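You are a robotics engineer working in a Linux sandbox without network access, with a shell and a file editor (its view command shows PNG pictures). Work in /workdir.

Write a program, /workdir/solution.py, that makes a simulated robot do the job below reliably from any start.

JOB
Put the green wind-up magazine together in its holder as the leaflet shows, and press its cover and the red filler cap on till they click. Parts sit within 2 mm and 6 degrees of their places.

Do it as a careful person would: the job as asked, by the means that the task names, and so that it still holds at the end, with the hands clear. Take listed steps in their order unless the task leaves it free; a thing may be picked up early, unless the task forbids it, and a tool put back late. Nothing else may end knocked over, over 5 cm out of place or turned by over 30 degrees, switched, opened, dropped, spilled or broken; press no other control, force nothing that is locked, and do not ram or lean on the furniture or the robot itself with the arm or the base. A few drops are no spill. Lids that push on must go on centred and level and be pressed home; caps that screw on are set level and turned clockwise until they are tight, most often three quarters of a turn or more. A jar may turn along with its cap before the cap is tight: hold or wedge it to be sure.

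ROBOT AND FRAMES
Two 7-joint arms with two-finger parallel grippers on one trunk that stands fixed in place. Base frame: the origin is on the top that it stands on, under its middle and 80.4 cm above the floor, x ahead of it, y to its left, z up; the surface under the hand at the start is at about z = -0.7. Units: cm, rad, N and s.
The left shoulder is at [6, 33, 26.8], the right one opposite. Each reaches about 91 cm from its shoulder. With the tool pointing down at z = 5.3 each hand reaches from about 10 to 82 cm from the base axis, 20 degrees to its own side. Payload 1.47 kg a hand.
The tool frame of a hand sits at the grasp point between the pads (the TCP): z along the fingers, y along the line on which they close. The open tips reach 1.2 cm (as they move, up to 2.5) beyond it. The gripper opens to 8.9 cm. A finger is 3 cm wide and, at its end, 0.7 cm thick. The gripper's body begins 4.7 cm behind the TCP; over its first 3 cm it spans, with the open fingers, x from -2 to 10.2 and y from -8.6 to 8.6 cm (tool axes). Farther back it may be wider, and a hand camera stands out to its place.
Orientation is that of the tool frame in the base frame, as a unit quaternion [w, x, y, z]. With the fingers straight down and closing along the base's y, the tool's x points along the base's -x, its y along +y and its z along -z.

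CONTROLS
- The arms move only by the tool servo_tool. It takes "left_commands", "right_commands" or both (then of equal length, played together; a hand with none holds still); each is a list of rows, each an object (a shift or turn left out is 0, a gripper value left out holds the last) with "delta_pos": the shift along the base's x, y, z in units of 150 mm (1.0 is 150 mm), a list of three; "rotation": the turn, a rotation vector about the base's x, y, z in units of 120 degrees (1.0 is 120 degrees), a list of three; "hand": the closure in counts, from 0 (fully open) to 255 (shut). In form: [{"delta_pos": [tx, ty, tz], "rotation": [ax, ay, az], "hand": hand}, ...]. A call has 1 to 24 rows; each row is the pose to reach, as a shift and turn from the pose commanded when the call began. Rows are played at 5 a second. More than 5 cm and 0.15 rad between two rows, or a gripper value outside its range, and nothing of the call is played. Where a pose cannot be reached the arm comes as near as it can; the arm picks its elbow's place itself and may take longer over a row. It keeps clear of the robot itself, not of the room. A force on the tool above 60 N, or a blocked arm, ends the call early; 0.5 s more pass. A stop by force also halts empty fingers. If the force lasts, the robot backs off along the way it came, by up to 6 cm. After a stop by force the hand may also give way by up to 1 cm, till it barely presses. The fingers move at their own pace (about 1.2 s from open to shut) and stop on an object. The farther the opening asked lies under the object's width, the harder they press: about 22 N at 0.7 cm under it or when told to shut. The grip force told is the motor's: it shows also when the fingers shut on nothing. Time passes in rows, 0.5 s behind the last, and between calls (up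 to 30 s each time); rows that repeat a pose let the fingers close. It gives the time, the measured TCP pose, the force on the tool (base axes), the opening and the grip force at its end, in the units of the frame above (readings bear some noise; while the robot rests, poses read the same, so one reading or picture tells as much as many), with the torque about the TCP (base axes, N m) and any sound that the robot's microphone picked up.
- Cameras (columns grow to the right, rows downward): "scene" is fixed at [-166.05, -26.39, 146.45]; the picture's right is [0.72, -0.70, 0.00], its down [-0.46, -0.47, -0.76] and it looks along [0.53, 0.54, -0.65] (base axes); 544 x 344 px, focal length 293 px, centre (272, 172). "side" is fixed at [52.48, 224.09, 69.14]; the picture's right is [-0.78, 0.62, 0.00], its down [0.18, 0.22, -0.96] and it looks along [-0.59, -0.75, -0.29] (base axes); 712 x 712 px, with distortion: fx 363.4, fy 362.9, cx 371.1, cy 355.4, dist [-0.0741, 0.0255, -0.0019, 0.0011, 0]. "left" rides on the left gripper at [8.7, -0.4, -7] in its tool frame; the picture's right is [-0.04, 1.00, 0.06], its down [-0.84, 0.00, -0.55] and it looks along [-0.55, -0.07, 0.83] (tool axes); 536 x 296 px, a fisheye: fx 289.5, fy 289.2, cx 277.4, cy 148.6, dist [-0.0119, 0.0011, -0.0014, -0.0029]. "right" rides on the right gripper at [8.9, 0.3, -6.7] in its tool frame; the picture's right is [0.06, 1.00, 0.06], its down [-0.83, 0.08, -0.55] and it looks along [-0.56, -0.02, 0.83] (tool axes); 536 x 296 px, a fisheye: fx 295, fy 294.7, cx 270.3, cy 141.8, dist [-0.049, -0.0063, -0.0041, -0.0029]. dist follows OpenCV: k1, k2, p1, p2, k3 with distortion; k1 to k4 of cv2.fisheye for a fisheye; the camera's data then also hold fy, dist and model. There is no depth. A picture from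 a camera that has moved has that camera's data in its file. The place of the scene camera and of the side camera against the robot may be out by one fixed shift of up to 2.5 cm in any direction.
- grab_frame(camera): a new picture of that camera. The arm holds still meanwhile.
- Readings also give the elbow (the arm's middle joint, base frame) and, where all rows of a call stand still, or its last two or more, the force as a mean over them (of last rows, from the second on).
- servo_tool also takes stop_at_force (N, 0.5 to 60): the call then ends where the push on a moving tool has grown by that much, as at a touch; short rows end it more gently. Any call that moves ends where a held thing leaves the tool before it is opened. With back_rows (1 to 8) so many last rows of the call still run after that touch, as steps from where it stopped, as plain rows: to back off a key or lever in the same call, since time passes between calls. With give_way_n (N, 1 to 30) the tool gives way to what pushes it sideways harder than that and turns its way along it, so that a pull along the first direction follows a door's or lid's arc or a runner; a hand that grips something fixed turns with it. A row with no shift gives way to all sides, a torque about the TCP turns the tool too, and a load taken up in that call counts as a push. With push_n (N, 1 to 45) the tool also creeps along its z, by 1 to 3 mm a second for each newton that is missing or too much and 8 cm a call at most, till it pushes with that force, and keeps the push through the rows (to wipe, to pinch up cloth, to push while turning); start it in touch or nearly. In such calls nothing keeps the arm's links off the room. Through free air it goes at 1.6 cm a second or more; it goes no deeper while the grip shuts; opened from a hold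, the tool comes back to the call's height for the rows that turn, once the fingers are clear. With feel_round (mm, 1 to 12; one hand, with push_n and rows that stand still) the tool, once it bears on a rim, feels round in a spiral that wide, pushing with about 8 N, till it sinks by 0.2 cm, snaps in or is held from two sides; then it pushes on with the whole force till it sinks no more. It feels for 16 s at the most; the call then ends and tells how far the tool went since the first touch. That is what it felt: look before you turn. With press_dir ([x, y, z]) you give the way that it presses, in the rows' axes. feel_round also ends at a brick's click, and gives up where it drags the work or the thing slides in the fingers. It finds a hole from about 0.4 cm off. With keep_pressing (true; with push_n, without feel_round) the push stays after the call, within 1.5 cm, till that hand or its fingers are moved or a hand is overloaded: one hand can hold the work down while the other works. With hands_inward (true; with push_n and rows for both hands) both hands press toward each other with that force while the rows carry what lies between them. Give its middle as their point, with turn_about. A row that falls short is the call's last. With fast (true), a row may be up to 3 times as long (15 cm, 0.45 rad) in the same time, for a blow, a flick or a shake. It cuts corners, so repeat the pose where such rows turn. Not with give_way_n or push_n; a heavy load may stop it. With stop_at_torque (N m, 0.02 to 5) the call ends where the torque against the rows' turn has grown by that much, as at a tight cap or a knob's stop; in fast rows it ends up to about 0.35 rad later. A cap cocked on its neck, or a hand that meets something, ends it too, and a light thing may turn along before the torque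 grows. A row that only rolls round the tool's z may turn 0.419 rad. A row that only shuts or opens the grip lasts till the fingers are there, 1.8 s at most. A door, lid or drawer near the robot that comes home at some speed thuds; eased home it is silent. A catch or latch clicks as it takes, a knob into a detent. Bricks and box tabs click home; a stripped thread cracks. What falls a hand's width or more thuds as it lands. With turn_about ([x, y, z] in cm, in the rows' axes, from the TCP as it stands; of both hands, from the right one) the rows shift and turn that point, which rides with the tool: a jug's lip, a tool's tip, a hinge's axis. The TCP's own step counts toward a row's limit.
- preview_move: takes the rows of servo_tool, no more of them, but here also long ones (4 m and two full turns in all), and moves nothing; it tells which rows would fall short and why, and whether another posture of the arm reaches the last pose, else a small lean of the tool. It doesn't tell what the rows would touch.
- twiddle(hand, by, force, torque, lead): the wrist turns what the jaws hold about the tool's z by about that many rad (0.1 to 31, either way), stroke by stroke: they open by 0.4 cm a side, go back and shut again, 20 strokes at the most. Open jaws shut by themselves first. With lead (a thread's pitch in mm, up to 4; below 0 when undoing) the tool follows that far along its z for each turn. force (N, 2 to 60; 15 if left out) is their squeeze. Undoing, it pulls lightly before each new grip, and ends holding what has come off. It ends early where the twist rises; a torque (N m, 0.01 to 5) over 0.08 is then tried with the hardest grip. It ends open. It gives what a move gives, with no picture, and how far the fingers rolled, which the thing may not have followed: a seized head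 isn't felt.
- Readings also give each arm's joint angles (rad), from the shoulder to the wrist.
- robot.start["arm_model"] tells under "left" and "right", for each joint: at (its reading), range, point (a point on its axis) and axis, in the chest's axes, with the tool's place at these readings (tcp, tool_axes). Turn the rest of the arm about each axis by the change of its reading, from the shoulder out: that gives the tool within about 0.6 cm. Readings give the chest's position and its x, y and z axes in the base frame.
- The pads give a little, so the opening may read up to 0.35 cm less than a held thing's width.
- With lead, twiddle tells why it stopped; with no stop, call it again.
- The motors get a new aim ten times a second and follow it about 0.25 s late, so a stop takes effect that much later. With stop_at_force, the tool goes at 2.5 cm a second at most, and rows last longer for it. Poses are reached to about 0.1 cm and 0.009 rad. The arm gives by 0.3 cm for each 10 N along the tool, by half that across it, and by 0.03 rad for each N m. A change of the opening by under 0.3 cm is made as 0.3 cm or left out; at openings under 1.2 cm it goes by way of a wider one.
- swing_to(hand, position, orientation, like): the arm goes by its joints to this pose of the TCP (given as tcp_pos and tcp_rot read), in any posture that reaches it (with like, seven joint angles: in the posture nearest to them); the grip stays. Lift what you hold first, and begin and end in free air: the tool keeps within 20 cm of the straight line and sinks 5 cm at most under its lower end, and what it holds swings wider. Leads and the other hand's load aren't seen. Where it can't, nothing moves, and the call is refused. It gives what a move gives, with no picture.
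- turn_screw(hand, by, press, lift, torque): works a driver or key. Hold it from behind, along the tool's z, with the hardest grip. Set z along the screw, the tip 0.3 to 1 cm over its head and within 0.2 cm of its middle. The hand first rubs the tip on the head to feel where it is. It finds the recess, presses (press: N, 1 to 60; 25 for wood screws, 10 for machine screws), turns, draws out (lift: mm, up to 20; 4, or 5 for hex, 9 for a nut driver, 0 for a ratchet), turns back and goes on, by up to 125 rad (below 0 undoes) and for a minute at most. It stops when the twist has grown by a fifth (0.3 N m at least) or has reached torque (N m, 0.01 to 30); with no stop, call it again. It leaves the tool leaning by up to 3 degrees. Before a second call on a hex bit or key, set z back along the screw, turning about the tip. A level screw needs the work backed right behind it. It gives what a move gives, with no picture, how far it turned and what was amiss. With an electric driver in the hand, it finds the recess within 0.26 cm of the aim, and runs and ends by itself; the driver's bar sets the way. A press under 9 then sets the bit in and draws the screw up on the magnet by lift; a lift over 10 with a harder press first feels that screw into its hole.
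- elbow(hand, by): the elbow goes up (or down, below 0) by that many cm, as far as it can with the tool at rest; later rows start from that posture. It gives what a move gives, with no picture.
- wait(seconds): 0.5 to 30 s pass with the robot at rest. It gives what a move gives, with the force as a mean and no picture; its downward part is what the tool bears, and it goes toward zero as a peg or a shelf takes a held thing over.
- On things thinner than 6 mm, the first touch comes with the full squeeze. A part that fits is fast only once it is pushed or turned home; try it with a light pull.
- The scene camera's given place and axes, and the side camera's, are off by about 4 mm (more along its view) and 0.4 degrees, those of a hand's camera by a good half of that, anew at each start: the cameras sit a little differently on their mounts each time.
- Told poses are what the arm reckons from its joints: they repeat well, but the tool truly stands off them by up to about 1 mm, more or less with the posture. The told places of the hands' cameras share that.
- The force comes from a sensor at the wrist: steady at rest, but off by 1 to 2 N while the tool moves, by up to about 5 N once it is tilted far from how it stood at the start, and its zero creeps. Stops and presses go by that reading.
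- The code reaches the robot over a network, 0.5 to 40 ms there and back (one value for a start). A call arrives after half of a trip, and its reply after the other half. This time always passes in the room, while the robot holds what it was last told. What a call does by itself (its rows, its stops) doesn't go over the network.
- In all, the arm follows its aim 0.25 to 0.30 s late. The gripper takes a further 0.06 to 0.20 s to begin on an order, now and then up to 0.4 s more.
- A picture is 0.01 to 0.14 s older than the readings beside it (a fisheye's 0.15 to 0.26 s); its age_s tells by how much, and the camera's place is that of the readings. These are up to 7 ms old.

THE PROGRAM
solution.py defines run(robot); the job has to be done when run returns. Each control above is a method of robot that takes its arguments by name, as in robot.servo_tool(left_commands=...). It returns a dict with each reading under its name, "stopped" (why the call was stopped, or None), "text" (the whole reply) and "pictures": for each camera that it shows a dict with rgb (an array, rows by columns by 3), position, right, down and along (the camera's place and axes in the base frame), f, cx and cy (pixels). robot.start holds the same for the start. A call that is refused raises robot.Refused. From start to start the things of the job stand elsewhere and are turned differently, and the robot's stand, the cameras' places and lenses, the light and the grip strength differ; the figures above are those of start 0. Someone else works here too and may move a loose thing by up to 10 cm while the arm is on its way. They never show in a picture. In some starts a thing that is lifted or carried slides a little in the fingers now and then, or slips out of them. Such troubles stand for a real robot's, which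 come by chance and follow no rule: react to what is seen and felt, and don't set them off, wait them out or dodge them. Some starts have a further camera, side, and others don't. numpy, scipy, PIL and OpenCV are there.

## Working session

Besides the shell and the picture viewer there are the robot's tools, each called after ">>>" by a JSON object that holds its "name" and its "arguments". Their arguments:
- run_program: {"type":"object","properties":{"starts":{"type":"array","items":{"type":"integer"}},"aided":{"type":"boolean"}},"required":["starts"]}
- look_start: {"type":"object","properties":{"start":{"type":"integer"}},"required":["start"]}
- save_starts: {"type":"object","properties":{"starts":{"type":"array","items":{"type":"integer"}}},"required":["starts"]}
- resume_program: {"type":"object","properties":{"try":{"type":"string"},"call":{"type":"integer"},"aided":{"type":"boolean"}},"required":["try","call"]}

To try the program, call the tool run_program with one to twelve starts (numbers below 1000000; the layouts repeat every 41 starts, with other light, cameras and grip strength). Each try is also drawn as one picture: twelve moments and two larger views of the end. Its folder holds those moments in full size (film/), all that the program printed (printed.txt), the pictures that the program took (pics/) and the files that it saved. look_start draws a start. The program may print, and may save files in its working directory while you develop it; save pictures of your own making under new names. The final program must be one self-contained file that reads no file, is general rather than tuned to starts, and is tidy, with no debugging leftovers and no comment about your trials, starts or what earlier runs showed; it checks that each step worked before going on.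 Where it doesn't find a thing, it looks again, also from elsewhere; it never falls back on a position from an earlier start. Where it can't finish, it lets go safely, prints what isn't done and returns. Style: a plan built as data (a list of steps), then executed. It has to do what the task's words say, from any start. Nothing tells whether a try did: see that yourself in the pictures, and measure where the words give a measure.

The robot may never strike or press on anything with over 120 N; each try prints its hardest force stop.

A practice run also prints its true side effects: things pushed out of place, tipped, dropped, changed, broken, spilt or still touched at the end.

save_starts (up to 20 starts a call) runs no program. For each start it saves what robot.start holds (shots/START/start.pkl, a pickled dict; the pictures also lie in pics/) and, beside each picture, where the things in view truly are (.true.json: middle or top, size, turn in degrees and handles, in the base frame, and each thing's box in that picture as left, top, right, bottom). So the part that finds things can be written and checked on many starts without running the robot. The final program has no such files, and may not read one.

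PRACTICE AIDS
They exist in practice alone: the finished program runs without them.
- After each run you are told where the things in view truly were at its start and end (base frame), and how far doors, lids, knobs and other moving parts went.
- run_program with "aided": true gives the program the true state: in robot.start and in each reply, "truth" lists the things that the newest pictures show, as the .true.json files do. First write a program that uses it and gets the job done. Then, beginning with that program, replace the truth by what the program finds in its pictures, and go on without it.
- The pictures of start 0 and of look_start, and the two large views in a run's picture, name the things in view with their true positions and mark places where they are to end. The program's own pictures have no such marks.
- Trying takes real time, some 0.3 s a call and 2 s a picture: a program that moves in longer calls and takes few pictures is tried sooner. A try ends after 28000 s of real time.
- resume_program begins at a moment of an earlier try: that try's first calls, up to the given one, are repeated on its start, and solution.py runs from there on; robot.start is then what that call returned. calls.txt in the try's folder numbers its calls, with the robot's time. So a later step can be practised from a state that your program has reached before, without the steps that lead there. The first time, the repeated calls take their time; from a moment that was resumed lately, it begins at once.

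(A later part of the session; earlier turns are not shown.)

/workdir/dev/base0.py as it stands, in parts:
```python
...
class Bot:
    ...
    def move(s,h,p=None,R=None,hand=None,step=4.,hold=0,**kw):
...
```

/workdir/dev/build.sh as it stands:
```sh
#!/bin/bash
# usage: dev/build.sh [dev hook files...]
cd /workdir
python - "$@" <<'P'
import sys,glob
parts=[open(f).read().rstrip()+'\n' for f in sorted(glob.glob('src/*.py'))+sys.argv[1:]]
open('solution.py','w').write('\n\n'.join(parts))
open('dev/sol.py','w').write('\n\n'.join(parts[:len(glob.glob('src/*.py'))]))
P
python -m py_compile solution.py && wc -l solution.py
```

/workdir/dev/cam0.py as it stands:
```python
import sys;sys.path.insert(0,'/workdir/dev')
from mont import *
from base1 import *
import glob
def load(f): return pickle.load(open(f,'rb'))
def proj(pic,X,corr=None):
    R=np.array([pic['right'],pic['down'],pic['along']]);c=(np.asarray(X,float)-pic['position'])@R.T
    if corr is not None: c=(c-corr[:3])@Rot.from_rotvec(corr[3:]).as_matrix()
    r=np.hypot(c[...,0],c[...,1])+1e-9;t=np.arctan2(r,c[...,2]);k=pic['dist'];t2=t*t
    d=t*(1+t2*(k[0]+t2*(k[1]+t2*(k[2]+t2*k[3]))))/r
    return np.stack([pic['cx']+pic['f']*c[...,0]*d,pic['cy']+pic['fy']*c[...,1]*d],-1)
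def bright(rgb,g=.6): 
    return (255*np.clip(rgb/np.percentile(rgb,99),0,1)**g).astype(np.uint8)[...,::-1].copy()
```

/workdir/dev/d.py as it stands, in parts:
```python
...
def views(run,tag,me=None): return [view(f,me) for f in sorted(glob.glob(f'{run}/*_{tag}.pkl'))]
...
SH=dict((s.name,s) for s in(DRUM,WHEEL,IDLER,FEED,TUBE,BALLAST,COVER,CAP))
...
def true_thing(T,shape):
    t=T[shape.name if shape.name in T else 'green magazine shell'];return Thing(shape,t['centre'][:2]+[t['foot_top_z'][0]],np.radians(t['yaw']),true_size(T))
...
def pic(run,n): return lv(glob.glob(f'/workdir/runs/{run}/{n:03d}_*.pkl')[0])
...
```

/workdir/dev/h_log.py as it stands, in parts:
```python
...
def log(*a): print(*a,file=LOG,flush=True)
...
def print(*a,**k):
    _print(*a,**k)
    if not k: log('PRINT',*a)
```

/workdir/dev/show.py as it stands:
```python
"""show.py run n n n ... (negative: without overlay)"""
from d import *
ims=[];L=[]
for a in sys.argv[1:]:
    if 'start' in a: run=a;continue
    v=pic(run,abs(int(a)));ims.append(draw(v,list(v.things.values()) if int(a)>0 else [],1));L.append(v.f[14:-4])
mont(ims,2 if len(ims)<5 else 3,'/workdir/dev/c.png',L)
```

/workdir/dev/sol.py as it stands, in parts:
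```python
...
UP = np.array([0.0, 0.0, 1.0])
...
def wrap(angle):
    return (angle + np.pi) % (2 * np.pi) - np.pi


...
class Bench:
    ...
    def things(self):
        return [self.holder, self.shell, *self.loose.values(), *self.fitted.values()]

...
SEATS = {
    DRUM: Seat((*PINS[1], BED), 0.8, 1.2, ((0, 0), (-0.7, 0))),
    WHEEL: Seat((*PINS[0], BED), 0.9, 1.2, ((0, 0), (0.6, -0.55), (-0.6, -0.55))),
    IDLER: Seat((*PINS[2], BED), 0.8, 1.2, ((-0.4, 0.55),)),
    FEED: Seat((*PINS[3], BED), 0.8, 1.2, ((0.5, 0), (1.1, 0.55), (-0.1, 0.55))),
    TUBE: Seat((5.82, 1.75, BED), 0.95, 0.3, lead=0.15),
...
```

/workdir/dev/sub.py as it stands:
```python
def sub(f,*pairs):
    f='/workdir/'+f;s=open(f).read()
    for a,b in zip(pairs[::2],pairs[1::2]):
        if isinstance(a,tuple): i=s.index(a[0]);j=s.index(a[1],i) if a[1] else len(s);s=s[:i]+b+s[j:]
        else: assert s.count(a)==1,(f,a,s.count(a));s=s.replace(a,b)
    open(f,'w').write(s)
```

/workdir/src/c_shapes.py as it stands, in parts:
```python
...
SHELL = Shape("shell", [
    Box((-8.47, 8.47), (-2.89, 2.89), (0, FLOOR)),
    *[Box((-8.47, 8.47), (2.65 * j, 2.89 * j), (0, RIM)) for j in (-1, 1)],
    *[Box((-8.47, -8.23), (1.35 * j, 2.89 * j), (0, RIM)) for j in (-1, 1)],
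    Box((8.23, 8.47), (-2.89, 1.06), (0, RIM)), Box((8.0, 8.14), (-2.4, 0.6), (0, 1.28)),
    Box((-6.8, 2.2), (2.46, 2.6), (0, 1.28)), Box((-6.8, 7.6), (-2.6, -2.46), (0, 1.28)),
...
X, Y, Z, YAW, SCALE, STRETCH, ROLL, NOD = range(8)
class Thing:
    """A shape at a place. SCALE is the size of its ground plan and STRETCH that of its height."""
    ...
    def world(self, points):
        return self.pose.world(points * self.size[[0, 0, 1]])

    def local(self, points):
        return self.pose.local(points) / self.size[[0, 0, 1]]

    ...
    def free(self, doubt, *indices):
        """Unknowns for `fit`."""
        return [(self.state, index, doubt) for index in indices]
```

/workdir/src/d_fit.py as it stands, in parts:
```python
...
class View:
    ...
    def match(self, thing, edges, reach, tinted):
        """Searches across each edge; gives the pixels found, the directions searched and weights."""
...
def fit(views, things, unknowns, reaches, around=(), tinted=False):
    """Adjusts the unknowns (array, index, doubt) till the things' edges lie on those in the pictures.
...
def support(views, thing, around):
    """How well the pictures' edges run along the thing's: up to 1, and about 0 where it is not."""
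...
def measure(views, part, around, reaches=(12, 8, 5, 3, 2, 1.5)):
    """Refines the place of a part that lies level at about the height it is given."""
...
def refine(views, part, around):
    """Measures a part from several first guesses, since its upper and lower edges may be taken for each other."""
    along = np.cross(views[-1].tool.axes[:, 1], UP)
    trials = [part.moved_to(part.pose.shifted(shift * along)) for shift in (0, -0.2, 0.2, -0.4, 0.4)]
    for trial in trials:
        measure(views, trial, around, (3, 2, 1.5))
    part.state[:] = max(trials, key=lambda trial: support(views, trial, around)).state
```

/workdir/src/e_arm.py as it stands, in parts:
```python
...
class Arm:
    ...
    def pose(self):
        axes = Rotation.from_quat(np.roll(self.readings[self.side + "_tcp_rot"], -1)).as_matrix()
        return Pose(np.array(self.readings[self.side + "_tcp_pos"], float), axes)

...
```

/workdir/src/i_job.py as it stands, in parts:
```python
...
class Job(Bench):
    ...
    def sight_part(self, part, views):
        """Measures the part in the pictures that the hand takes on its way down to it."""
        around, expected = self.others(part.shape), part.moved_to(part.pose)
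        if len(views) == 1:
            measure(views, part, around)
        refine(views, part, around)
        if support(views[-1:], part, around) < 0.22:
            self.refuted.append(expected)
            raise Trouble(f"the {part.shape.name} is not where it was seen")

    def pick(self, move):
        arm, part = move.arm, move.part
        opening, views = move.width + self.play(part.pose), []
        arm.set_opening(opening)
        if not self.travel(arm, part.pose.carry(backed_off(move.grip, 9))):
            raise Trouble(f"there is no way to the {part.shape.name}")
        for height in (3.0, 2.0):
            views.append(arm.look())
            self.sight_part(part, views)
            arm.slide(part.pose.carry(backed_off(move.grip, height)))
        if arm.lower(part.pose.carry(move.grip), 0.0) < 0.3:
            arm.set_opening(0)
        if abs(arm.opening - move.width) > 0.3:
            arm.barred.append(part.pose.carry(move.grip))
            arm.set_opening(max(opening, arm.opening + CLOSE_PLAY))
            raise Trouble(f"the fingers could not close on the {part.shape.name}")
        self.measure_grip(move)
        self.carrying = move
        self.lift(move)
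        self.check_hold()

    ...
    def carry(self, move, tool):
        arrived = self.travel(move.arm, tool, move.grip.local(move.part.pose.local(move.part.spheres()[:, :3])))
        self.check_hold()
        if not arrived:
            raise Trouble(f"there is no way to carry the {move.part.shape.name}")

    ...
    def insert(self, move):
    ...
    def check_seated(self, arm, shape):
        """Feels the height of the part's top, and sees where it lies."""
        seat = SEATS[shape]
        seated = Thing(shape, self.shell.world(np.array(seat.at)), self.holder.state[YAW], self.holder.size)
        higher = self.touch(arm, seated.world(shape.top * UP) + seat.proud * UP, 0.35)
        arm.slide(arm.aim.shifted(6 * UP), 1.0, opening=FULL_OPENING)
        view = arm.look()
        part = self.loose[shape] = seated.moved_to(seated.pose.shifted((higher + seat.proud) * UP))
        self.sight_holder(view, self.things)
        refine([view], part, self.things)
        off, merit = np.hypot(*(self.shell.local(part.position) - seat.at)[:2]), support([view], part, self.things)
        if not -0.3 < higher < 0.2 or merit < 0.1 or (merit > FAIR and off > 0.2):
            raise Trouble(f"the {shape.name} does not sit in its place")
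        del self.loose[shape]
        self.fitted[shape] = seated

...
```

```bash
cd /workdir && cat > dev/t31.py <<'E'
from d import *
import re
rows=[]
for f in sorted(glob.glob('/workdir/runs/01[89]_*/log.txt')):
    L=open(f).read().splitlines();run=f.split('/')[-2]
    for i,l in enumerate(L):
        if l.startswith('support check_seated'):
            n=[int(m.group(1)) for m in (re.search(r'pic (\d+)_',k) for k in L[max(0,i-6):i]) if m][-1]
            name=[k for k in SH if k in l][0];shape=SH[name];v=pic(run,n);h,s=v.things['holder'],v.things['shell']
            if name not in v.T: continue
            seat=SEATS[shape];mk=lambda:Thing(shape,s.world(np.array(seat.at))*[1,1,0]+v.T[name]['foot_top_z'][0]*UP,h.state[YAW],h.size)
            others=[t for k,t in v.things.items() if k!=name]
            fit([v],[h,s],h.free(.1,X,Y)+h.free(.01,Z,YAW),(4,3,2,1.5),others+[mk()])
            ts=true_thing(v.T,SHELL);tp=true_thing(v.T,shape);true=(ts.local(tp.position)-seat.at)[:2]
            r=[]
            for var in range(3):
                p=mk()
                if var==0: measure([v],p,others,(5,3,2,1.5))
                if var==1: refine([v],p,others)
                if var==2: measure([v],p,others,(3,2,1.5))
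                o=(s.local(p.position)-seat.at)[:2];r+=[np.hypot(*o),np.hypot(*(o-true)),support([v],p,others)]
            rows.append((run,n,name,true,r))
pickle.dump(rows,open('/workdir/dev/chk.p','wb'))
R=np.array([r[-1] for r in rows]);print(len(R))
for var in range(3): print(var,'err pct',np.percentile(R[:,3*var+1],[50,90,97,100]),'alarms',((R[:,3*var]>.2)&(R[:,3*var+2]>.3)).sum(),(R[:,3*var+2]<.1).sum())
for r in rows:
    if max(r[-1][0::3])>.19 or np.hypot(*r[3])>.15: print(r[0],r[1],r[2][-6:],r[3],np.array(r[4]))
E
export OMP_NUM_THREADS=1 OPENBLAS_NUM_THREADS=1; cd dev && python t31.py
```

```text
262
0 err pct [0.07 0.12 0.15 0.33] alarms 4 0
1 err pct [0.07 0.12 0.14 0.19] alarms 0 0
2 err pct [0.07 0.12 0.15 0.19] alarms 0 0
018_start73 64 d tube [ 0.11 -0.11] [0.01 0.15 0.83 0.01 0.15 0.83 0.01 0.15 0.83]
018_start76 92 d tube [ 0.08 -0.07] [0.23 0.32 0.68 0.02 0.09 0.79 0.02 0.09 0.79]
019_start84 203 d tube [ 0.07 -0.01] [0.26 0.33 0.65 0.01 0.06 0.8  0.01 0.06 0.8 ]
019_start85 92 d tube [0.08 0.05] [0.22 0.14 0.65 0.04 0.1  0.76 0.04 0.1  0.76]
019_start85 168 d tube [0.08 0.05] [0.22 0.3  0.64 0.02 0.09 0.78 0.02 0.09 0.78]
019_start90 95 d tube [ 0.17 -0.01] [0.01 0.18 0.79 0.01 0.18 0.79 0.01 0.18 0.79]
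019_start91 61 d tube [ 0.1  -0.12] [0.04 0.12 0.74 0.04 0.12 0.74 0.04 0.12 0.74]
019_start92 149 d tube [ 0.11 -0.11] [0.05 0.12 0.81 0.04 0.12 0.81 0.04 0.12 0.81]
019_start92 181 d tube [ 0.11 -0.11] [0.07 0.09 0.83 0.06 0.09 0.83 0.06 0.09 0.83]
```

```bash
cd /workdir && python - <<'E'
import sys;sys.path.insert(0,'dev')
from sub import sub
sub('src/i_job.py',"refine([view], part, self.things)","refine([view], part, self.others(shape))")
E
dev/build.sh dev/h_log.py; python dev/rep.py 019 | cut -c1-420; cat src/g_find.py
```

```text
1766 solution.py
84(L2) calls 1700 t 2813.3 cpu 322 MB 256 relays 21 ref 0 | drum does not sit in its place.x2 wheel does not sit in its place. wheel is not where it was seen.x2 fingers could not close on wheel. idler does not sit in its place.x2 SLIP idler is not in fingers. idler 0.09,0.17,0.03 feed does not sit in its place.x4 tube does not sit in its place.x10 slide0.20 Not done: seat tube; seat ballast 
85(L3) calls 1349 t 2170.0 cpu 166 MB 252 relays 14 ref 0 | tube does not sit in its place.x8 tube+0.71 tube+0.69 cap does not sit in its place.x4 The magazine is assembled.
87(L5) calls 1474 t 2337.9 cpu 201 MB 253 relays 17 ref 0 | drum does not sit in its place. tube does not sit in its place.x7 fingers could not close on tube.x2 tube+0.71 tube+0.73 ballast does not sit in its place. fingers could not close on ballast .x2 on+0.35 on+0.23 cover does not sit in its place. on+0.83 on+0.93 on 0.03,-0.06,0.13 yaw -1 TILT 1 cover did not click.x3 Not done: press cover till it clicks; set fi
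90(L8) calls 1113 t 1862.0 cpu 160 MB 252 relays 13 ref 0 | wheel is not where it was seen. feed does not sit in its place.x3 tube does not sit in its place.x10 Not done: seat tube; seat ballast 
91(L9) calls 1076 t 1733.2 cpu 126 MB 252 relays 9 ref 0 | drum does not sit in its place. tube does not sit in its place.x6 on+0.44 cap does not sit in its place.x2 The magazine is assembled.
92(L10) calls 1463 t 2327.4 cpu 174 MB 249 relays 11 ref 3 | feed does not sit in its place.x3 tube does not sit in its place.x7 tube+0.28 cap is not where it was seen.x5 cap was not found.x5 Not done: set filler cap in; press filler cap 
94(L12) calls 696 t 1142.2 cpu 130 MB 256 relays 8 ref 0 | drum does not sit in its place.x9 drum is not where it was seen. Not done: seat drum; seat wheel
95(L13) calls 480 t 779.9 cpu 139 MB 241 relays 8 ref 1 | drum does not sit in its place. SLIP wheel is not in fingers. wheel was not found. wheel is not where it was seen.x8 Not done: seat wheel; seat idler ;
96(L14) calls 1089 t 1715.5 cpu 146 MB 252 relays 12 ref 0 | drum does not sit in its place.x4 drum is not where it was seen. drum was not found. drum+0.79 SLIP drum is not in fingers. tube does not sit in its place.x2 fingers could not close on tube.x3 slide0.25 weight+0.25 on+0.36 on+0.21 The magazine is assembled.
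98(L16) calls 975 t 1561.4 cpu 207 MB 251 relays 11 ref 2 | drum does not sit in its place.x7 wheel does not sit in its place. wheel was not found.x5 wheel is not where it was seen.x3 no hand has room to take wheel. Not done: seat wheel; seat idler ;
99(L17) calls 1072 t 1697.5 cpu 151 MB 251 relays 11 ref 2 | SLIPx2 wheel is not in fingers. wheel does not sit in its place. wheel is not where it was seen. slide0.40 idler does not sit in its place. tube does not sit in its place.x6 tube is not in fingers. tube is not where it was seen. fingers could not close on tube.x2 Not done: seat tube; seat ballast 
113(L31) calls 1047 t 1686.0 cpu 142 MB 257 relays 11 ref 4 | right camera could not be calibrated on holder. drum does not sit in its place. idler does not sit in its place. feed does not sit in its place.x9 feed+1.39 SLIP feed is not in fingers. feed+1.27 Not done: seat feed ; seat tub
# ---------------------------------------------------------------- finding things

OPPONENTS = np.array([[1, -1, 0], [0, 1, -1], [1 / 3, 1 / 3, 1 / 3]], np.float32).T
FAINT, FAIR, CLEAR = 0.12, 0.3, 0.42  # merits of a sighting


def ground_grid(centre, half, cell, height):
    """Points of a level square, x along the first index."""
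    steps = np.arange(-half, half + cell / 2, cell)
    return np.stack(np.meshgrid(centre[0] + steps, centre[1] + steps, [height], indexing="ij"), -1)[:, :, 0]


def frame_kernel(yaw, cell, outer, inner=(0, 0)):
    """Averages over a turned rectangle, less an inner one; both are given by their half sides."""
    points = np.abs(ground_grid((0, 0), cell * np.ceil(np.hypot(*outer) / cell), cell, 0) @ turn(yaw * UP))[..., :2]
    inside = np.all(points < outer, axis=-1) & ~np.all(points < inner, axis=-1)
    return (inside / inside.sum()).astype(np.float32)


def outline_score(field, outline, yaw, scale):
    """At each cell, how well an edge field shows the outline, turned and scaled to cells."""
    points, along = (outline[:, :2] @ turn(-yaw * UP))[..., :2].swapaxes(0, 1)
    cells = np.round(points * scale).astype(int)
    half = np.abs(cells).max()
    kernel = np.zeros((2 * half + 1, 2 * half + 1, 2), np.float32)
    np.add.at(kernel, tuple(cells.T + half), across_field(along[:, ::-1]) / len(cells))
    return sum(cv2.filter2D(field[..., k], -1, kernel[..., k], borderType=cv2.BORDER_CONSTANT) for k in (0, 1))


def in_holder(holder):
    shell = Thing(SHELL, holder.position)
    shell.state = holder.state
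    return shell


class Overview:
    """A view from high above the bench, with the pixels that show the bare top."""
    SPAN = 36  # how far to either side of the camera it is searched

    def __init__(self, view, robot_spheres):
        self.view = view
        view.blot_out(robot_spheres)
        colours = np.log(cv2.GaussianBlur(view.image, (0, 0), 1.2) + 0.1)
        slope = np.linalg.norm(np.gradient(colours, axis=(0, 1)), axis=(0, 3))
        smooth = ndimage.binary_erosion(slope < 0.025 + 2.5 * np.percentile(slope, 25), iterations=2, border_value=1)
        lit = smooth & (view.image.mean(2) > 0.25)
        middle = lit & (view.open > 0)
        middle[:, :120] = middle[:, -120:] = False
        colours = cv2.GaussianBlur(np.log(view.image + 0.03) @ OPPONENTS, (0, 0), 2.3)
        self.colour = np.median(colours[middle if middle.any() else ...].reshape(-1, 3), axis=0)
        self.chroma = np.linalg.norm((colours - self.colour)[..., :2], axis=2)
        patches = ndimage.label(lit & (self.chroma < 0.15))[0]
        areas = np.bincount(patches.ravel(), weights=patches.ravel() > 0)
        self.bare = ndimage.binary_dilation(areas[patches] > 0.2 * areas.max(), iterations=3).astype(np.uint8)

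    def shows(self, points):
        return self.view.sees(points) & np.all(abs(points - self.view.eye)[:, :2] < self.SPAN - 3, axis=1)

    def from_above(self, height, cell):
        """A level grid under the camera, and on it: what is seen, colours, edges and the share of bare bench near by."""
        grid = ground_grid(self.view.eye, self.SPAN, cell, height)
        pixels, seen = self.view.project(grid), self.view.sees(grid)
        image = sample(self.view.image, pixels)
        field = cv2.GaussianBlur(edge_field(image, seen if seen.any() else ...), (0, 0), 0.6) * seen[..., None]
        bare, weight = (cv2.blur(mask.astype(np.float32), (36, 36))
                        for mask in (sample(self.bare, pixels) * seen, seen))
        return grid, seen, np.log(image + 0.03) @ OPPONENTS - self.colour, field, bare / (weight + 1e-3)

    def spot_holder(self, level):
        """Looks for a green oblong in a frame of wood."""
        cell = 0.4
        grid, seen, colours, _, _ = self.from_above(level + 1.2, cell)
        red, yellow = colours[..., 0].clip(-0.3, 0.35) * seen, (colours @ (0.3, 1, 0)).clip(0, 0.3) * seen
        best, holder = 0.11, None
        for yaw in np.radians(np.arange(-180, 0, 3)):
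            inside, frame = frame_kernel(yaw, cell, (8.3, 2.8)), frame_kernel(yaw, cell, (10.6, 4.4), (8.7, 3.1))
            outside = frame_kernel(yaw, cell, (12.5, 6.2), (11.3, 5.0))
            score = np.minimum(cv2.filter2D(red, -1, frame) - cv2.filter2D(red, -1, inside),
                               1.5 * (cv2.filter2D(yellow, -1, inside) - cv2.filter2D(yellow, -1, outside)))
            score *= cv2.filter2D(yellow, -1, frame) > 0.14
            if score.max() > best:
                best, holder = score.max(), Thing(HOLDER, grid.reshape(-1, 3)[score.argmax()] - 0.3 * UP, yaw)
        if holder:
            fit([self.view], [holder, in_holder(holder)], holder.free(2, X, Y) + holder.free(0.1, YAW, SCALE),
                (8, 6, 4, 3), tinted=True)
        return holder

    def spot_part(self, like):
        """The best few places that show the outline and colour of a part which lies as high as `like`."""
        shape, body = like.shape, like.shape.solids[0]
        cell = 0.4 if shape is COVER else 0.2
        solids = shape.solids[:2] if shape.turns == ROUND else [body]
        yaws = [0.0] if shape.turns == ROUND else np.arange(0, np.pi, 1.5 * cell / body.high[0])
        scores = 0
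        for solid in solids[::-1]:
            grid, seen, colours, field, bare = self.from_above(round(like.world(solid.high)[2], 1), cell)
            outline = solid.edges(500 * UP, 0.5 * cell)
            scores += np.array([outline_score(field, outline, yaw, like.state[SCALE] / cell) for yaw in yaws])
        colours = cv2.GaussianBlur(colours, (0, 0), 0.5 * body.high[1] / cell)
        off_colour = np.abs(colours - colours.clip(*np.array(shape.colour).T)) @ (2, 1.5, 1)
        setting = bare.clip(0, 0.35) - 0.35 - off_colour
        merit = (scores.max(0) / len(solids) + setting) * seen
        peaks = np.argwhere((merit == ndimage.maximum_filter(merit, 15)) & (merit > 0.15))
        return [(merit[i, j], setting[i, j],
                 Thing(shape, np.r_[grid[i, j, :2], like.state[Z]], yaws[scores[:, i, j].argmax()], like.size))
                for i, j in sorted(peaks, key=lambda peak: -merit[tuple(peak)])[:12]]


def find_part(overviews, like, others, doubt):
    """The part at the place, not taken by another thing, that the pictures bear out best, with its merit.

    `doubt(place)` counts against a place; from 1 on it rules the place out.
    """
    spots = sorted((spot for overview in overviews for spot in overview.spot_part(like)), key=lambda spot: -spot[0])
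    tried = []
    for _, setting, part in spots:
        if len(tried) >= (10 if any(merit > CLEAR for merit, _ in tried) else 40):
            break
        if doubt(part.position) >= 1 or any(other.covers(part.position) for other in others):
            continue
        if any(np.linalg.norm(part.position - thing.position) < 0.35 for _, thing in tried):
            continue
        supports = []
        for view in (overview.view for overview in overviews):
            if view.sees(part.position[None] + UP).all():
                trial = part.moved_to(part.pose)
                measure([view], trial, others, (3, 2, 1.5))
                supports.append(support([view], trial, others))
        supports = sorted(supports)[len(supports) // 3:]
        tried.append((setting - doubt(part.position) + sum(supports) / (len(supports) + 0.25), part))
    return max(tried, key=lambda entry: entry[0], default=(0.0, None))


def best_lie(views, guesses, around):
    """Lets each guess at a part shift and tilt freely; gives the one that the pictures bear out best, with its support."""
    for guess in guesses:
        unknowns = guess.free(1, X, Y, Z) + guess.free(0.3, ROLL, NOD) + guess.free(0.3, YAW) * (guess.shape.turns < ROUND)
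        fit(views, [guess], unknowns, (10, 8, 6, 4, 3, 2, 1.5), around)
    return max(((support(views, guess, around), guess) for guess in guesses), key=lambda entry: entry[0])


def right_way_round(views, part, around):
    """The part as it is or turned end for end, whichever the pictures bear out better."""
    def merit(trial):
        total = 0.0
        for view in views:
            measure([view], trial, around)
            total += support([view], trial, around)
        return total

    return max((part.moved_to(part.pose.turned(angle)) for angle in (0, np.pi)), key=merit)


def calibrate(views, holder, unknowns, around=()):
    """Fits those unknowns of the holder together with the errors in the cameras' mountings."""
    things = [holder, in_holder(holder)]
    for error in {id(view.mount_error): view.mount_error for view in views}.values():
        unknowns = unknowns + [(error, index, 0.2 if index < 3 else 0.004) for index in range(6)]
    fit(views, things, unknowns, (14, 10, 7, 5, 3, 2), around, tinted=True)
    return fit(views, things, unknowns, (3, 2, 2, 1.5, 1.5), around)


class Relief:
    """What else stands round the holder: space through which the bench or the kit has been seen is empty."""

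    def __init__(self, holder, feet):
        ground = np.indices((*GRID_SHAPE[:2], 1))[..., 0].transpose(1, 2, 0) + GRID_CORNER
        self.near = np.all(np.abs(holder.pose.local(ground)) < (62, 40, 50), axis=-1)
        self.ground, self.from_foot = ground[self.near], np.abs(ground[:, :, None, :2] - feet).max(3).min(2)
        self.seen, self.empty, self.pale = np.zeros((3, *self.near.shape, TALLEST + 1), np.uint16)

    def carve(self, overview, level, kit):
        view, bare = overview.view, overview.bare.copy()
        for thing in kit:
            outline = thing.world(thing.edges(view.eye, 1.0)[:, 0])
            if view.sees(outline).any():
                outline = cv2.convexHull(view.project(outline).astype(np.int32))
                cv2.polylines(cv2.fillConvexPoly(bare, outline, 1), [outline], True, 1, 10)
        for layer in range(TALLEST + 1):
            points = self.ground + (level + layer) * UP
            visible, pixels = view.sees(points), view.project(points)
            self.seen[self.near, layer] += visible
            self.empty[self.near, layer] += visible * sample(bare, pixels, cv2.INTER_NEAREST)
            self.pale[self.near, layer] += visible & (sample(overview.chroma, pixels) < 0.3)

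    def heights(self):
        """Leaves out the robot's own feet, and the ground near them that it hides from every view."""
        solid, tops = self.empty == 0, np.arange(1, TALLEST + 2)
        standing = np.logical_and.accumulate(solid, axis=2).sum(2)
        standing[(self.from_foot < 22) & (self.seen[..., 0] == 0)] = 0
        # Of a clear bottle only the coloured cap shows, which seems to float and is narrower than the bottle.
        caps = ndimage.binary_opening(solid & (self.seen > 1) & (self.pale == 0) & (tops < 19), np.ones((2, 2, 2)))
        caps = (caps * tops).max(2)
        bottles = ndimage.grey_dilation(caps * (caps > standing + 5), 5)
        return ndimage.grey_opening(np.max([standing, caps, bottles], axis=0) * (self.from_foot > 9), 2)
```

```bash
cd /workdir && grep -n "find_part red" runs/019_start92/log.txt | head -20 | cut -c1-100; dev/sec 019_start92 '===== set the filler' 'not found' | grep -v "^ #[0-9]* \(swing\|servo\)" | head -40
```

```text
46:find_part red filler cap [0.54] true 0.01,-0.14,0.22 (0.8s)
1340:find_part red filler cap [0.70] true -0.01,0.02,0.01 (0.1s)
1360:find_part red filler cap [0.26] true 0.04,0.06,0.02 (0.1s)
1365:find_part red filler cap [0.22] true 0.04,0.06,0.02 (0.2s)
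1388:find_part red filler cap [0.21] true 0.09,-0.02,0.02 (0.6s)
1393:find_part red filler cap [0.45] true -0.00,-0.03,0.02 (0.1s)
1413:find_part red filler cap [-0.04] true 0.06,-0.09,0.02 (0.1s)
1418:find_part red filler cap [0.00] true 0.06,-0.09,0.02 (0.2s)
1444:find_part red filler cap [0.04] true 0.02,0.04,0.02 (0.6s)
1448:find_part red filler cap [0.11] true 0.13,-0.04,0.02 (0.1s)
1451:find_part red filler cap [0.18] true 0.13,-0.04,0.02 (0.2s)
1479:find_part red filler cap [-0.30] true 0.01,-0.10,0.02 (0.1s)
1484:find_part red filler cap [-0.27] true 0.01,-0.10,0.02 (0.2s)
1501:find_part red filler cap [-0.22] true 0.20,0.08,0.02 (0.5s)
1506:find_part red filler cap [-0.66] true -0.04,-0.00,0.02 (0.1s)
1510:find_part red filler cap [-0.26] true -0.00,-0.02,0.02 (0.2s)
1552:find_part red filler cap [0.59] true -0.05,-0.13,0.02 (0.6s)
1556:find_part red filler cap [0.70] true 0.07,-0.09,0.02 (0.1s)
1576:find_part red filler cap [0.20] true 0.14,-0.03,0.02 (0.1s)
1581:find_part red filler cap [0.25] true 0.14,-0.03,0.02 (0.2s)
===== set the filler cap in #1158
 #1163 pic 228_cap
find_part cap [0.70] true -0.01,0.02,0.01
best_move cap right seat=True room 2.7 pitch 0.00
 #1172 pic 229_cap
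support sight_part cap 0.44 true 0.01,-0.02,0.02
 #1175 pic 230_cap
support sight_part cap 0.21 true 0.03,-0.02,0.02
PRINT the cap is not where it was seen.
 #1181 pic 231_cap
find_part cap [0.26] true 0.04,0.06,0.02
 #1186 pic 232_cap
find_part cap [0.22] true 0.04,0.06,0.02
PRINT the cap was not found.
```

```bash
cd /workdir/dev && python show.py 019_start92 229 -229 230 -230
```

```text
(no output)
```

View /workdir/dev/c.png

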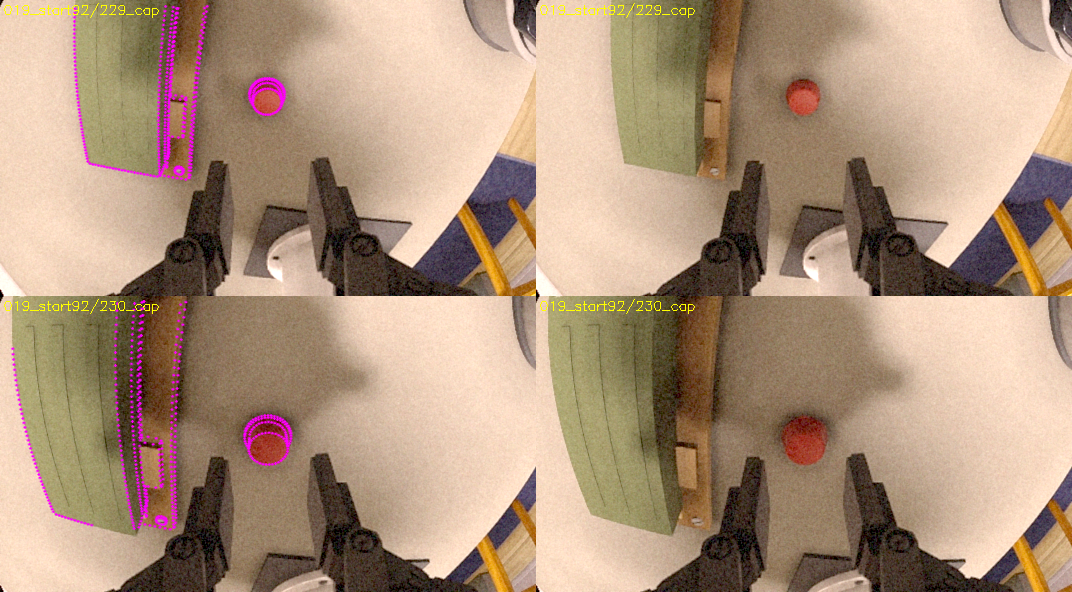

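```bash
cd /workdir && cat > dev/t32.py <<'E'
import glob,re,numpy as np
np.set_printoptions(precision=2,suppress=True,linewidth=200)
R=[]
for f in sorted(glob.glob('/workdir/runs/01[689]_*/log.txt')):
    k=0;pic=0
    for l in open(f):
        if l.startswith('best_move'): k=0
        m=re.search(r'pic (\d+)_',l)
        if m: pic=int(m.group(1))
        m=re.match(r'support sight_part (.*) (-?[\d.]+) true (\S+)',l)
        if m:
            e=np.array(m.group(3).split(','),float);R.append((f.split('/')[-2],pic,m.group(1),k,float(m.group(2)),np.hypot(*e[:2]),'TILT' in l));k+=1
for k in(0,1):
    t=sorted(r[4] for r in R if r[3]==k and r[5]<.25);print(k,'true',len(t),np.array(t[:22]))
    print(k,'false',np.array(sorted(r[4] for r in R if r[3]==k and r[5]>=.25)))
for r in R:
    if (r[4]<.25 or r[5]>.25) and r[0][-2:] not in('92','95'): print(*r[:2],r[2][-6:],r[3],r[4],'%.2f'%r[5],'T'*r[6],end=' | ')
E
python dev/t32.py
```

```text
0 true 460 [0.2  0.2  0.23 0.26 0.31 0.33 0.34 0.36 0.37 0.38 0.39 0.39 0.41 0.42 0.43 0.44 0.44 0.44 0.45 0.45 0.47 0.47]
0 false [0.11 0.14 0.14 0.16 0.2  0.2  0.22 0.23 0.24 0.32 0.51 0.57 0.57 0.69 0.78]
1 true 451 [0.11 0.17 0.18 0.19 0.19 0.21 0.21 0.21 0.22 0.29 0.31 0.33 0.34 0.35 0.35 0.35 0.36 0.36 0.37 0.37 0.38 0.38]
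1 false [-0.08 -0.04 -0.02 -0.01  0.    0.02  0.11  0.19  0.22  0.29  0.33  0.38  0.56  0.6   0.69  0.87]
018_start48 63 weight 0 0.16 62.57  | 018_start52 36  wheel 1 -0.04 9.73  | 018_start71 40 d tube 0 0.78 0.29  | 018_start71 41 d tube 1 0.87 0.27  | 018_start75 69 d tube 0 0.32 32.50  | 018_start75 70 d tube 1 0.33 32.49  | 019_start84 73  wheel 0 0.23 0.27  | 019_start84 74  wheel 1 0.19 0.23  | 019_start84 81  wheel 1 0.29 0.29  | 019_start84 88  wheel 1 0.22 0.38  | 019_start84 93  wheel 1 -0.01 9.73  | 019_start90 23  wheel 1 -0.08 6.35  | 019_start94 130 g drum 1 -0.02 7.89  | 019_start96 42 g drum 1 0.02 6.70  | 019_start98 158  wheel 0 0.14 23.03  | 019_start98 178  wheel 0 0.11 35.83  | 019_start98 190  wheel 0 0.14 25.30  | 019_start99 36  wheel 0 0.2 0.09  | 019_start99 136 d tube 0 0.57 0.78 T | 019_start99 137 d tube 1 0.6 0.60 T | 019_start99 174 d tube 1 0.0 5.46 T | 019_start99 177 d tube 0 0.69 0.49 T | 019_start99 178 d tube 1 0.69 0.52 T | 019_start99 194 d tube 0 0.57 9.40 T | 019_start99 195 d tube 1 0.38 9.01 T | 019_start99 201 d tube 0 0.51 13.60 T | 019_start99 202 d tube 1 0.56 13.54 T | 
```

```bash
cd /workdir && dev/sec 019_start95 '===== seat the winding' 'not where' | head -60
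```

```text
===== seat the wheel #187
 #188 swing l [33.05,3.57,14.17] F [-0.1,-0.3,-0.3] w 8.84 0.1 
 #189 swing l [38.78,-4.43,16.93] F [0.0,-0.1,-0.1] w 8.84 0.0 
 #190 swing l [42.73,-8.3,19.73] F [0.1,-0.1,-0.1] w 8.84 0.1 
 #192 pic 035_wheel
find_part wheel [0.43] true 0.08,-0.04,-0.04
best_move wheel left seat=True room 3.0 pitch 0.00
 #193 servo l [42.71,-8.28,19.72] F [0.1,0.0,0.0] w 3.01 0.1 
 #194 swing l [42.96,-14.46,16.04] F [0.0,0.1,0.0] w 3.01 0.0 
 #195 swing l [46.9,-10.17,12.46] F [-0.3,-0.1,-0.1] w 3.01 0.1 
 #197 pic 036_wheel
support sight_part wheel 0.64 true 0.03,-0.07,-0.03
 #198 servo l [46.97,-10.17,6.42] F [0.1,-0.3,0.0] w 3.01 0.0 
 #200 pic 037_wheel
support sight_part wheel 0.51 true 0.02,-0.04,-0.02
 #201 servo l [46.99,-10.14,5.39] F [0.1,-0.2,0.1] w 3.01 0.1 
 #202 servo l [47.02,-10.17,3.4] F [0.1,-0.3,0.0] w 3.01 0.0 
lower pick -0.01 xy [ 0.038 -0.008]
 #203 servo l [47.02,-10.17,3.41] F [0.1,-0.2,0.4] w 1.6 27.7 
 #205 pic 038_wheel
measure_grip [ 0.002 -0.004 0.001] w -0.04
 #206 servo l [47.02,-10.14,7.29] F [0.2,-0.2,0.0] w 1.6 28.4 
 #207 swing l [40.41,2.55,7.35] F [0.2,-0.2,0.0] w 1.6 27.6 
 #208 swing l [34.55,11.93,7.37] F [0.0,-0.2,-0.1] w 0.0 22.4 {'stopped': 'stopped (left hand): the held thing left the tool; the 
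PRINT the wheel is not in the fingers.
 #209 servo l [34.56,11.85,11.09] F [0.1,-0.2,-0.2] w 0.0 22.0 
 #210 swing l [30.45,7.32,15.36] F [0.2,-0.2,-0.1] w 0.0 22.2 
 #211 swing l [30.34,14.16,19.71] F [0.1,-0.2,0.0] w 0.0 22.4 
 #212 servo l [30.35,14.15,19.69] F [0.0,-0.2,0.0] w 8.87 0.1 
 #214 pic 039_wheel
find_part wheel [0.15] true -0.85,-0.56,-0.93 TILT 125
 #215 swing l [32.99,13.88,22.38] F [0.0,-0.1,0.0] w 8.87 0.0 
 #216 swing l [33.03,12.08,25.09] F [0.2,0.0,0.0] w 8.87 0.1 
 #217 swing l [31.77,7.59,27.72] F [0.2,0.0,0.3] w 8.87 0.0 
 #219 pic 040_wheel
find_part wheel [0.13] true -0.85,-0.56,-0.93 TILT 125
 #220 swing l [40.32,8.39,20.3] F [-0.1,0.1,0.0] w 8.87 0.2 
 #221 swing l [36.09,13.07,12.84] F [-0.1,-0.1,0.0] w 8.87 0.0 
 #223 pic 041_wheel
 #224 swing l [32.75,12.54,12.86] F [0.1,-0.2,0.0] w 8.87 0.1 
 #226 pic 042_wheel
 #227 swing l [34.33,9.98,12.86] F [0.1,-0.1,-0.1] w 8.87 0.0 
 #229 pic 043_wheel
best_lie 5 views 2 guesses 0.13 [34.587 12.892 2.595 0. 0.962 0.909 0.016 -0.055] true 0.11,0.01,-3.50 TILT 125
PRINT the wheel was not found.
 #230 swing l [28.57,-2.24,24.31] F [0.1,-0.2,-0.3] w 8.87 0.1 
 #231 swing l [18.58,9.6,35.69] F [0.0,-0.3,-0.1] w 8.87 0.1 
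 #233 pic 044_wheel
 #234 swing l [35.57,-10.25,35.68] F [-0.1,-0.1,-0.1] w 8.87 0.0 
 #235 swing l [33.7,-12.62,35.66] F [0.1,-0.3,-0.5] w 8.87 0.1 
 #237 pic 045_wheel
 #238 swing l [46.58,-18.5,35.7] F [0.0,-0.2,-0.4] w 8.87 0.1 
 #239 swing l [44.11,-11.22,35.64] F [0.2,-0.1,0.0] w 8.87 0.0 
 #241 pic 046_wheel
 #242 swing l [44.95,-0.07,35.72] F [0.1,-0.1,0.1] w 8.87 0.1 
 #243 swing l [43.56,10.42,35.72] F [0.0,0.0,0.2] w 8.87 0.0 
 #245 pic 047_wheel
 #246 swing l [45.62,24.31,35.74] F [0.0,-0.1,0.3] w 8.87 0.3 
 #247 swing l [42.77,36.31,35.71] F [0.1,-0.1,0.1] w 8.87 0.0 
 #249 pic 048_wheel
```

```bash
cd /workdir/dev && python show.py 019_start95 -39 -41 -42 -43; cd ..; for f in runs/01[1235689]_*/log.txt; do awk -v f=$f '/=====/{s=$0} /left the tool/{split(f,a,"/"); line=a[2]" "substr(s,12,18)" "$3" "$5$6$7; w=1} w&&/(find_part|best_lie)/{sub(/.*true/,"");print line, $0; w=0}' $f; done | sed 's/([0-9.]*s)//' | cut -c1-120
```

```text
012_start5 he cover on #401 servo [28.12,9.15,9.21] find_part green magazine cover [] NONE 
013_start0 the orange feed tu swing [34.42,-10.54,6.79]  -0.37,-0.64,-0.21 yaw 179 
013_start27 the ballast weight swing [28.84,-20.64,6.63]  0.10,-0.07,-0.03 yaw -3 
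016_start52 the idler gear #18 servo [20.32,13.27,6.96]  -0.04,0.08,-0.17 
016_start63 the winding wheel  swing [12.28,17.22,7.15]  0.08,-0.09,-0.14 
016_start71 the idler gear #13 servo [9.63,10.97,7.76]  -0.04,0.16,0.02 
018_start52 the feed gear #288 swing [23.85,25.47,7.01]  0.15,-0.28,-0.02 
018_start52 the feed gear #288 swing [26.42,29.94,7.1]  0.01,-0.11,-0.02 
018_start69 he filler cap in # servo [23.86,23.44,4.99]  -0.41,-0.54,-0.03 TILT 180 
019_start113 the feed gear #379 servo [36.34,30.75,6.9]  0.11,-0.07,-0.05 
019_start84 the idler gear #50 swing [26.79,20.53,7.0]  -0.02,-0.07,-0.01 
019_start95 the winding wheel  swing [34.55,11.93,7.37]  -0.85,-0.56,-0.93 TILT 125 
019_start96 the spring drum #1 swing [27.67,15.19,7.03]  0.04,0.03,-0.08 
019_start99 the winding wheel  servo [13.45,-2.15,7.22]  -0.04,-0.15,-0.01 
019_start99 the orange feed tu swing [26.17,0.47,7.19]  -0.08,-0.09,-0.01 yaw -3 TILT 180 
```

View /workdir/dev/c.png

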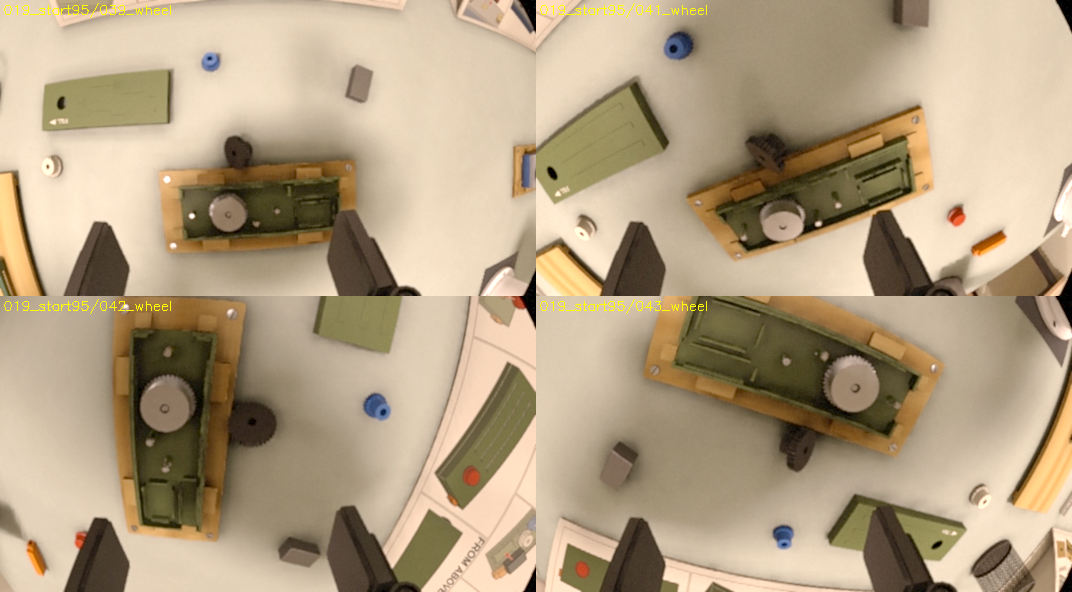

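```bash
cd /workdir
cat > dev/t33.py <<'E'
from d import *
run,name=sys.argv[1],[k for k in SH if sys.argv[2] in k.split()[-1] or sys.argv[2]==k.split()[0]][0];last=None
for f in sorted(glob.glob(f'/workdir/runs/{run}/*.pkl')):
    T=load(f)['T']
    if name not in T or 'red filler cap' not in T or 'green magazine cover' not in T or 'winding wheel' not in T: continue
    s=true_thing(T,SHELL);p=true_thing(T,SH[name]);o=np.round(s.local(p.position)-SEATS[SH[name]].at,2)
    if last is None or abs(o-last).max()>.025: print(f.split('/')[-1][:-4],o,round(np.degrees(wrap(p.state[3]-s.state[3]))),T[name]['tilt'],end=' | ');last=o
E
cd dev; python t33.py 019_start87 tube; echo; python - <<'E'
import json,glob,collections
c=collections.Counter()
for f in glob.glob('/workdir/shots/*/pics/*.true.json'):
    d=json.load(open(f));d=d if isinstance(d,list) else d.get('things',d)
    for t in d:
        if isinstance(t,dict) and t.get('tilt'): c[t['name'],t['tilt']]+=1
print(c)
E
```

```text
001_first [ -3.74 -12.08  -1.22] 60 0 | 057_idler [ -3.73 -12.18  -1.22] 60 0 | 070_tube [-3.71 -0.05  2.85] 1 0 | 071_tube [ 0.07  0.02 -0.03] 0 0 | 080_tube [ 0.97  8.04 -1.22] 1 0 | 086_tube [-3.62  0.05  2.85] 1 0 | 087_tube [ 0.07  0.02 -0.03] 1 0 | 095_tube [ 0.36  0.04 -0.03] 0 0 | 103_tube [ 0.97  7.94 -1.22] 1 0 | 108_tube [-3.62  0.05  2.85] 1 0 | 109_tube [ 0.07  0.02 -0.03] 0 0 | 117_tube [ 0.46  0.05 -0.03] 0 0 | 124_tube [ 0.36  0.04 -0.03] 0 0 | 125_tube [ 0.97  7.94 -1.22] 0 0 | 131_tube [-3.62  0.05  2.75] 1 0 | 132_tube [ 0.07  0.02 -0.03] 1 0 | 141_tube [ 0.87  8.03 -1.22] 0 0 | 147_tube [-3.62  0.05  2.85] 1 0 | 148_tube [ 0.07  0.02 -0.03] 1 0 | 157_tube [ 0.97  8.04 -1.22] 1 0 | 163_tube [-3.62  0.05  2.75] 1 0 | 164_tube [0.17 0.03 0.66] 1 0 | 165_tube [ 0.08 -0.08 -0.03] 0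 0 | 174_tube [ 0.97  8.04 -1.22] 1 0 | 179_tube [ 0.97  7.94 -1.22] 1 0 | 180_tube [-3.62  0.05  2.75] 1 0 | 181_tube [ 0.07  0.02 -0.03] 1 0 | 190_tube [ 0.87  8.03 -1.22] 0 0 | 195_tube [-3.62  0.05  2.85] 1 0 | 196_tube [ 0.07  0.02 -0.03] 0 0 | 202_weight [ 0.08 -0.08 -0.03] 0 0 | 210_weight [ 0.27 -0.06 -0.03] 0 0 | 217_weight [ 0.17  0.03 -0.03] 0 0 | 224_weight [ 0.27  0.03 -0.03] 0 0 | 238_cover [ 0.27  0.03 -0.13] 1 3 | 239_cover [ 0.17  0.03 -0.03] 1 1 | 255_cover [ 0.27  0.03 -0.03] 1 1 | 256_cover [ 0.37 -0.06 -0.03] 0 0 | 264_cover [ 0.36  0.04 -0.03] 0 0 | 265_cover [ 0.39 -0.07 -0.03] 0 0 | 272_cover [ 0.36  0.04 -0.03] 1 1 | 273_cover [ 0.46  0.05 -0.03] 1 0 | 
Counter()
```

```bash
cd /workdir && python - <<'E'
import sys;sys.path.insert(0,'dev')
from sub import sub
sub('src/i_job.py',"""        if support(views[-1:], part, around) < 0.22:
""","""        # From close by the part lies in the hand's shadow.
        if support(views[-1:], part, around) < (0.18 if len(views) == 1 else 0.08):
""","""            arm.barred.append(part.pose.carry(move.grip))
""","""            arm.barred.append(part.pose.carry(move.grip))
            if arm.opening < 0.3:
                self.refuted.append(part)
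""")
E
dev/build.sh dev/h_log.py
```

```text
1769 solution.py
```

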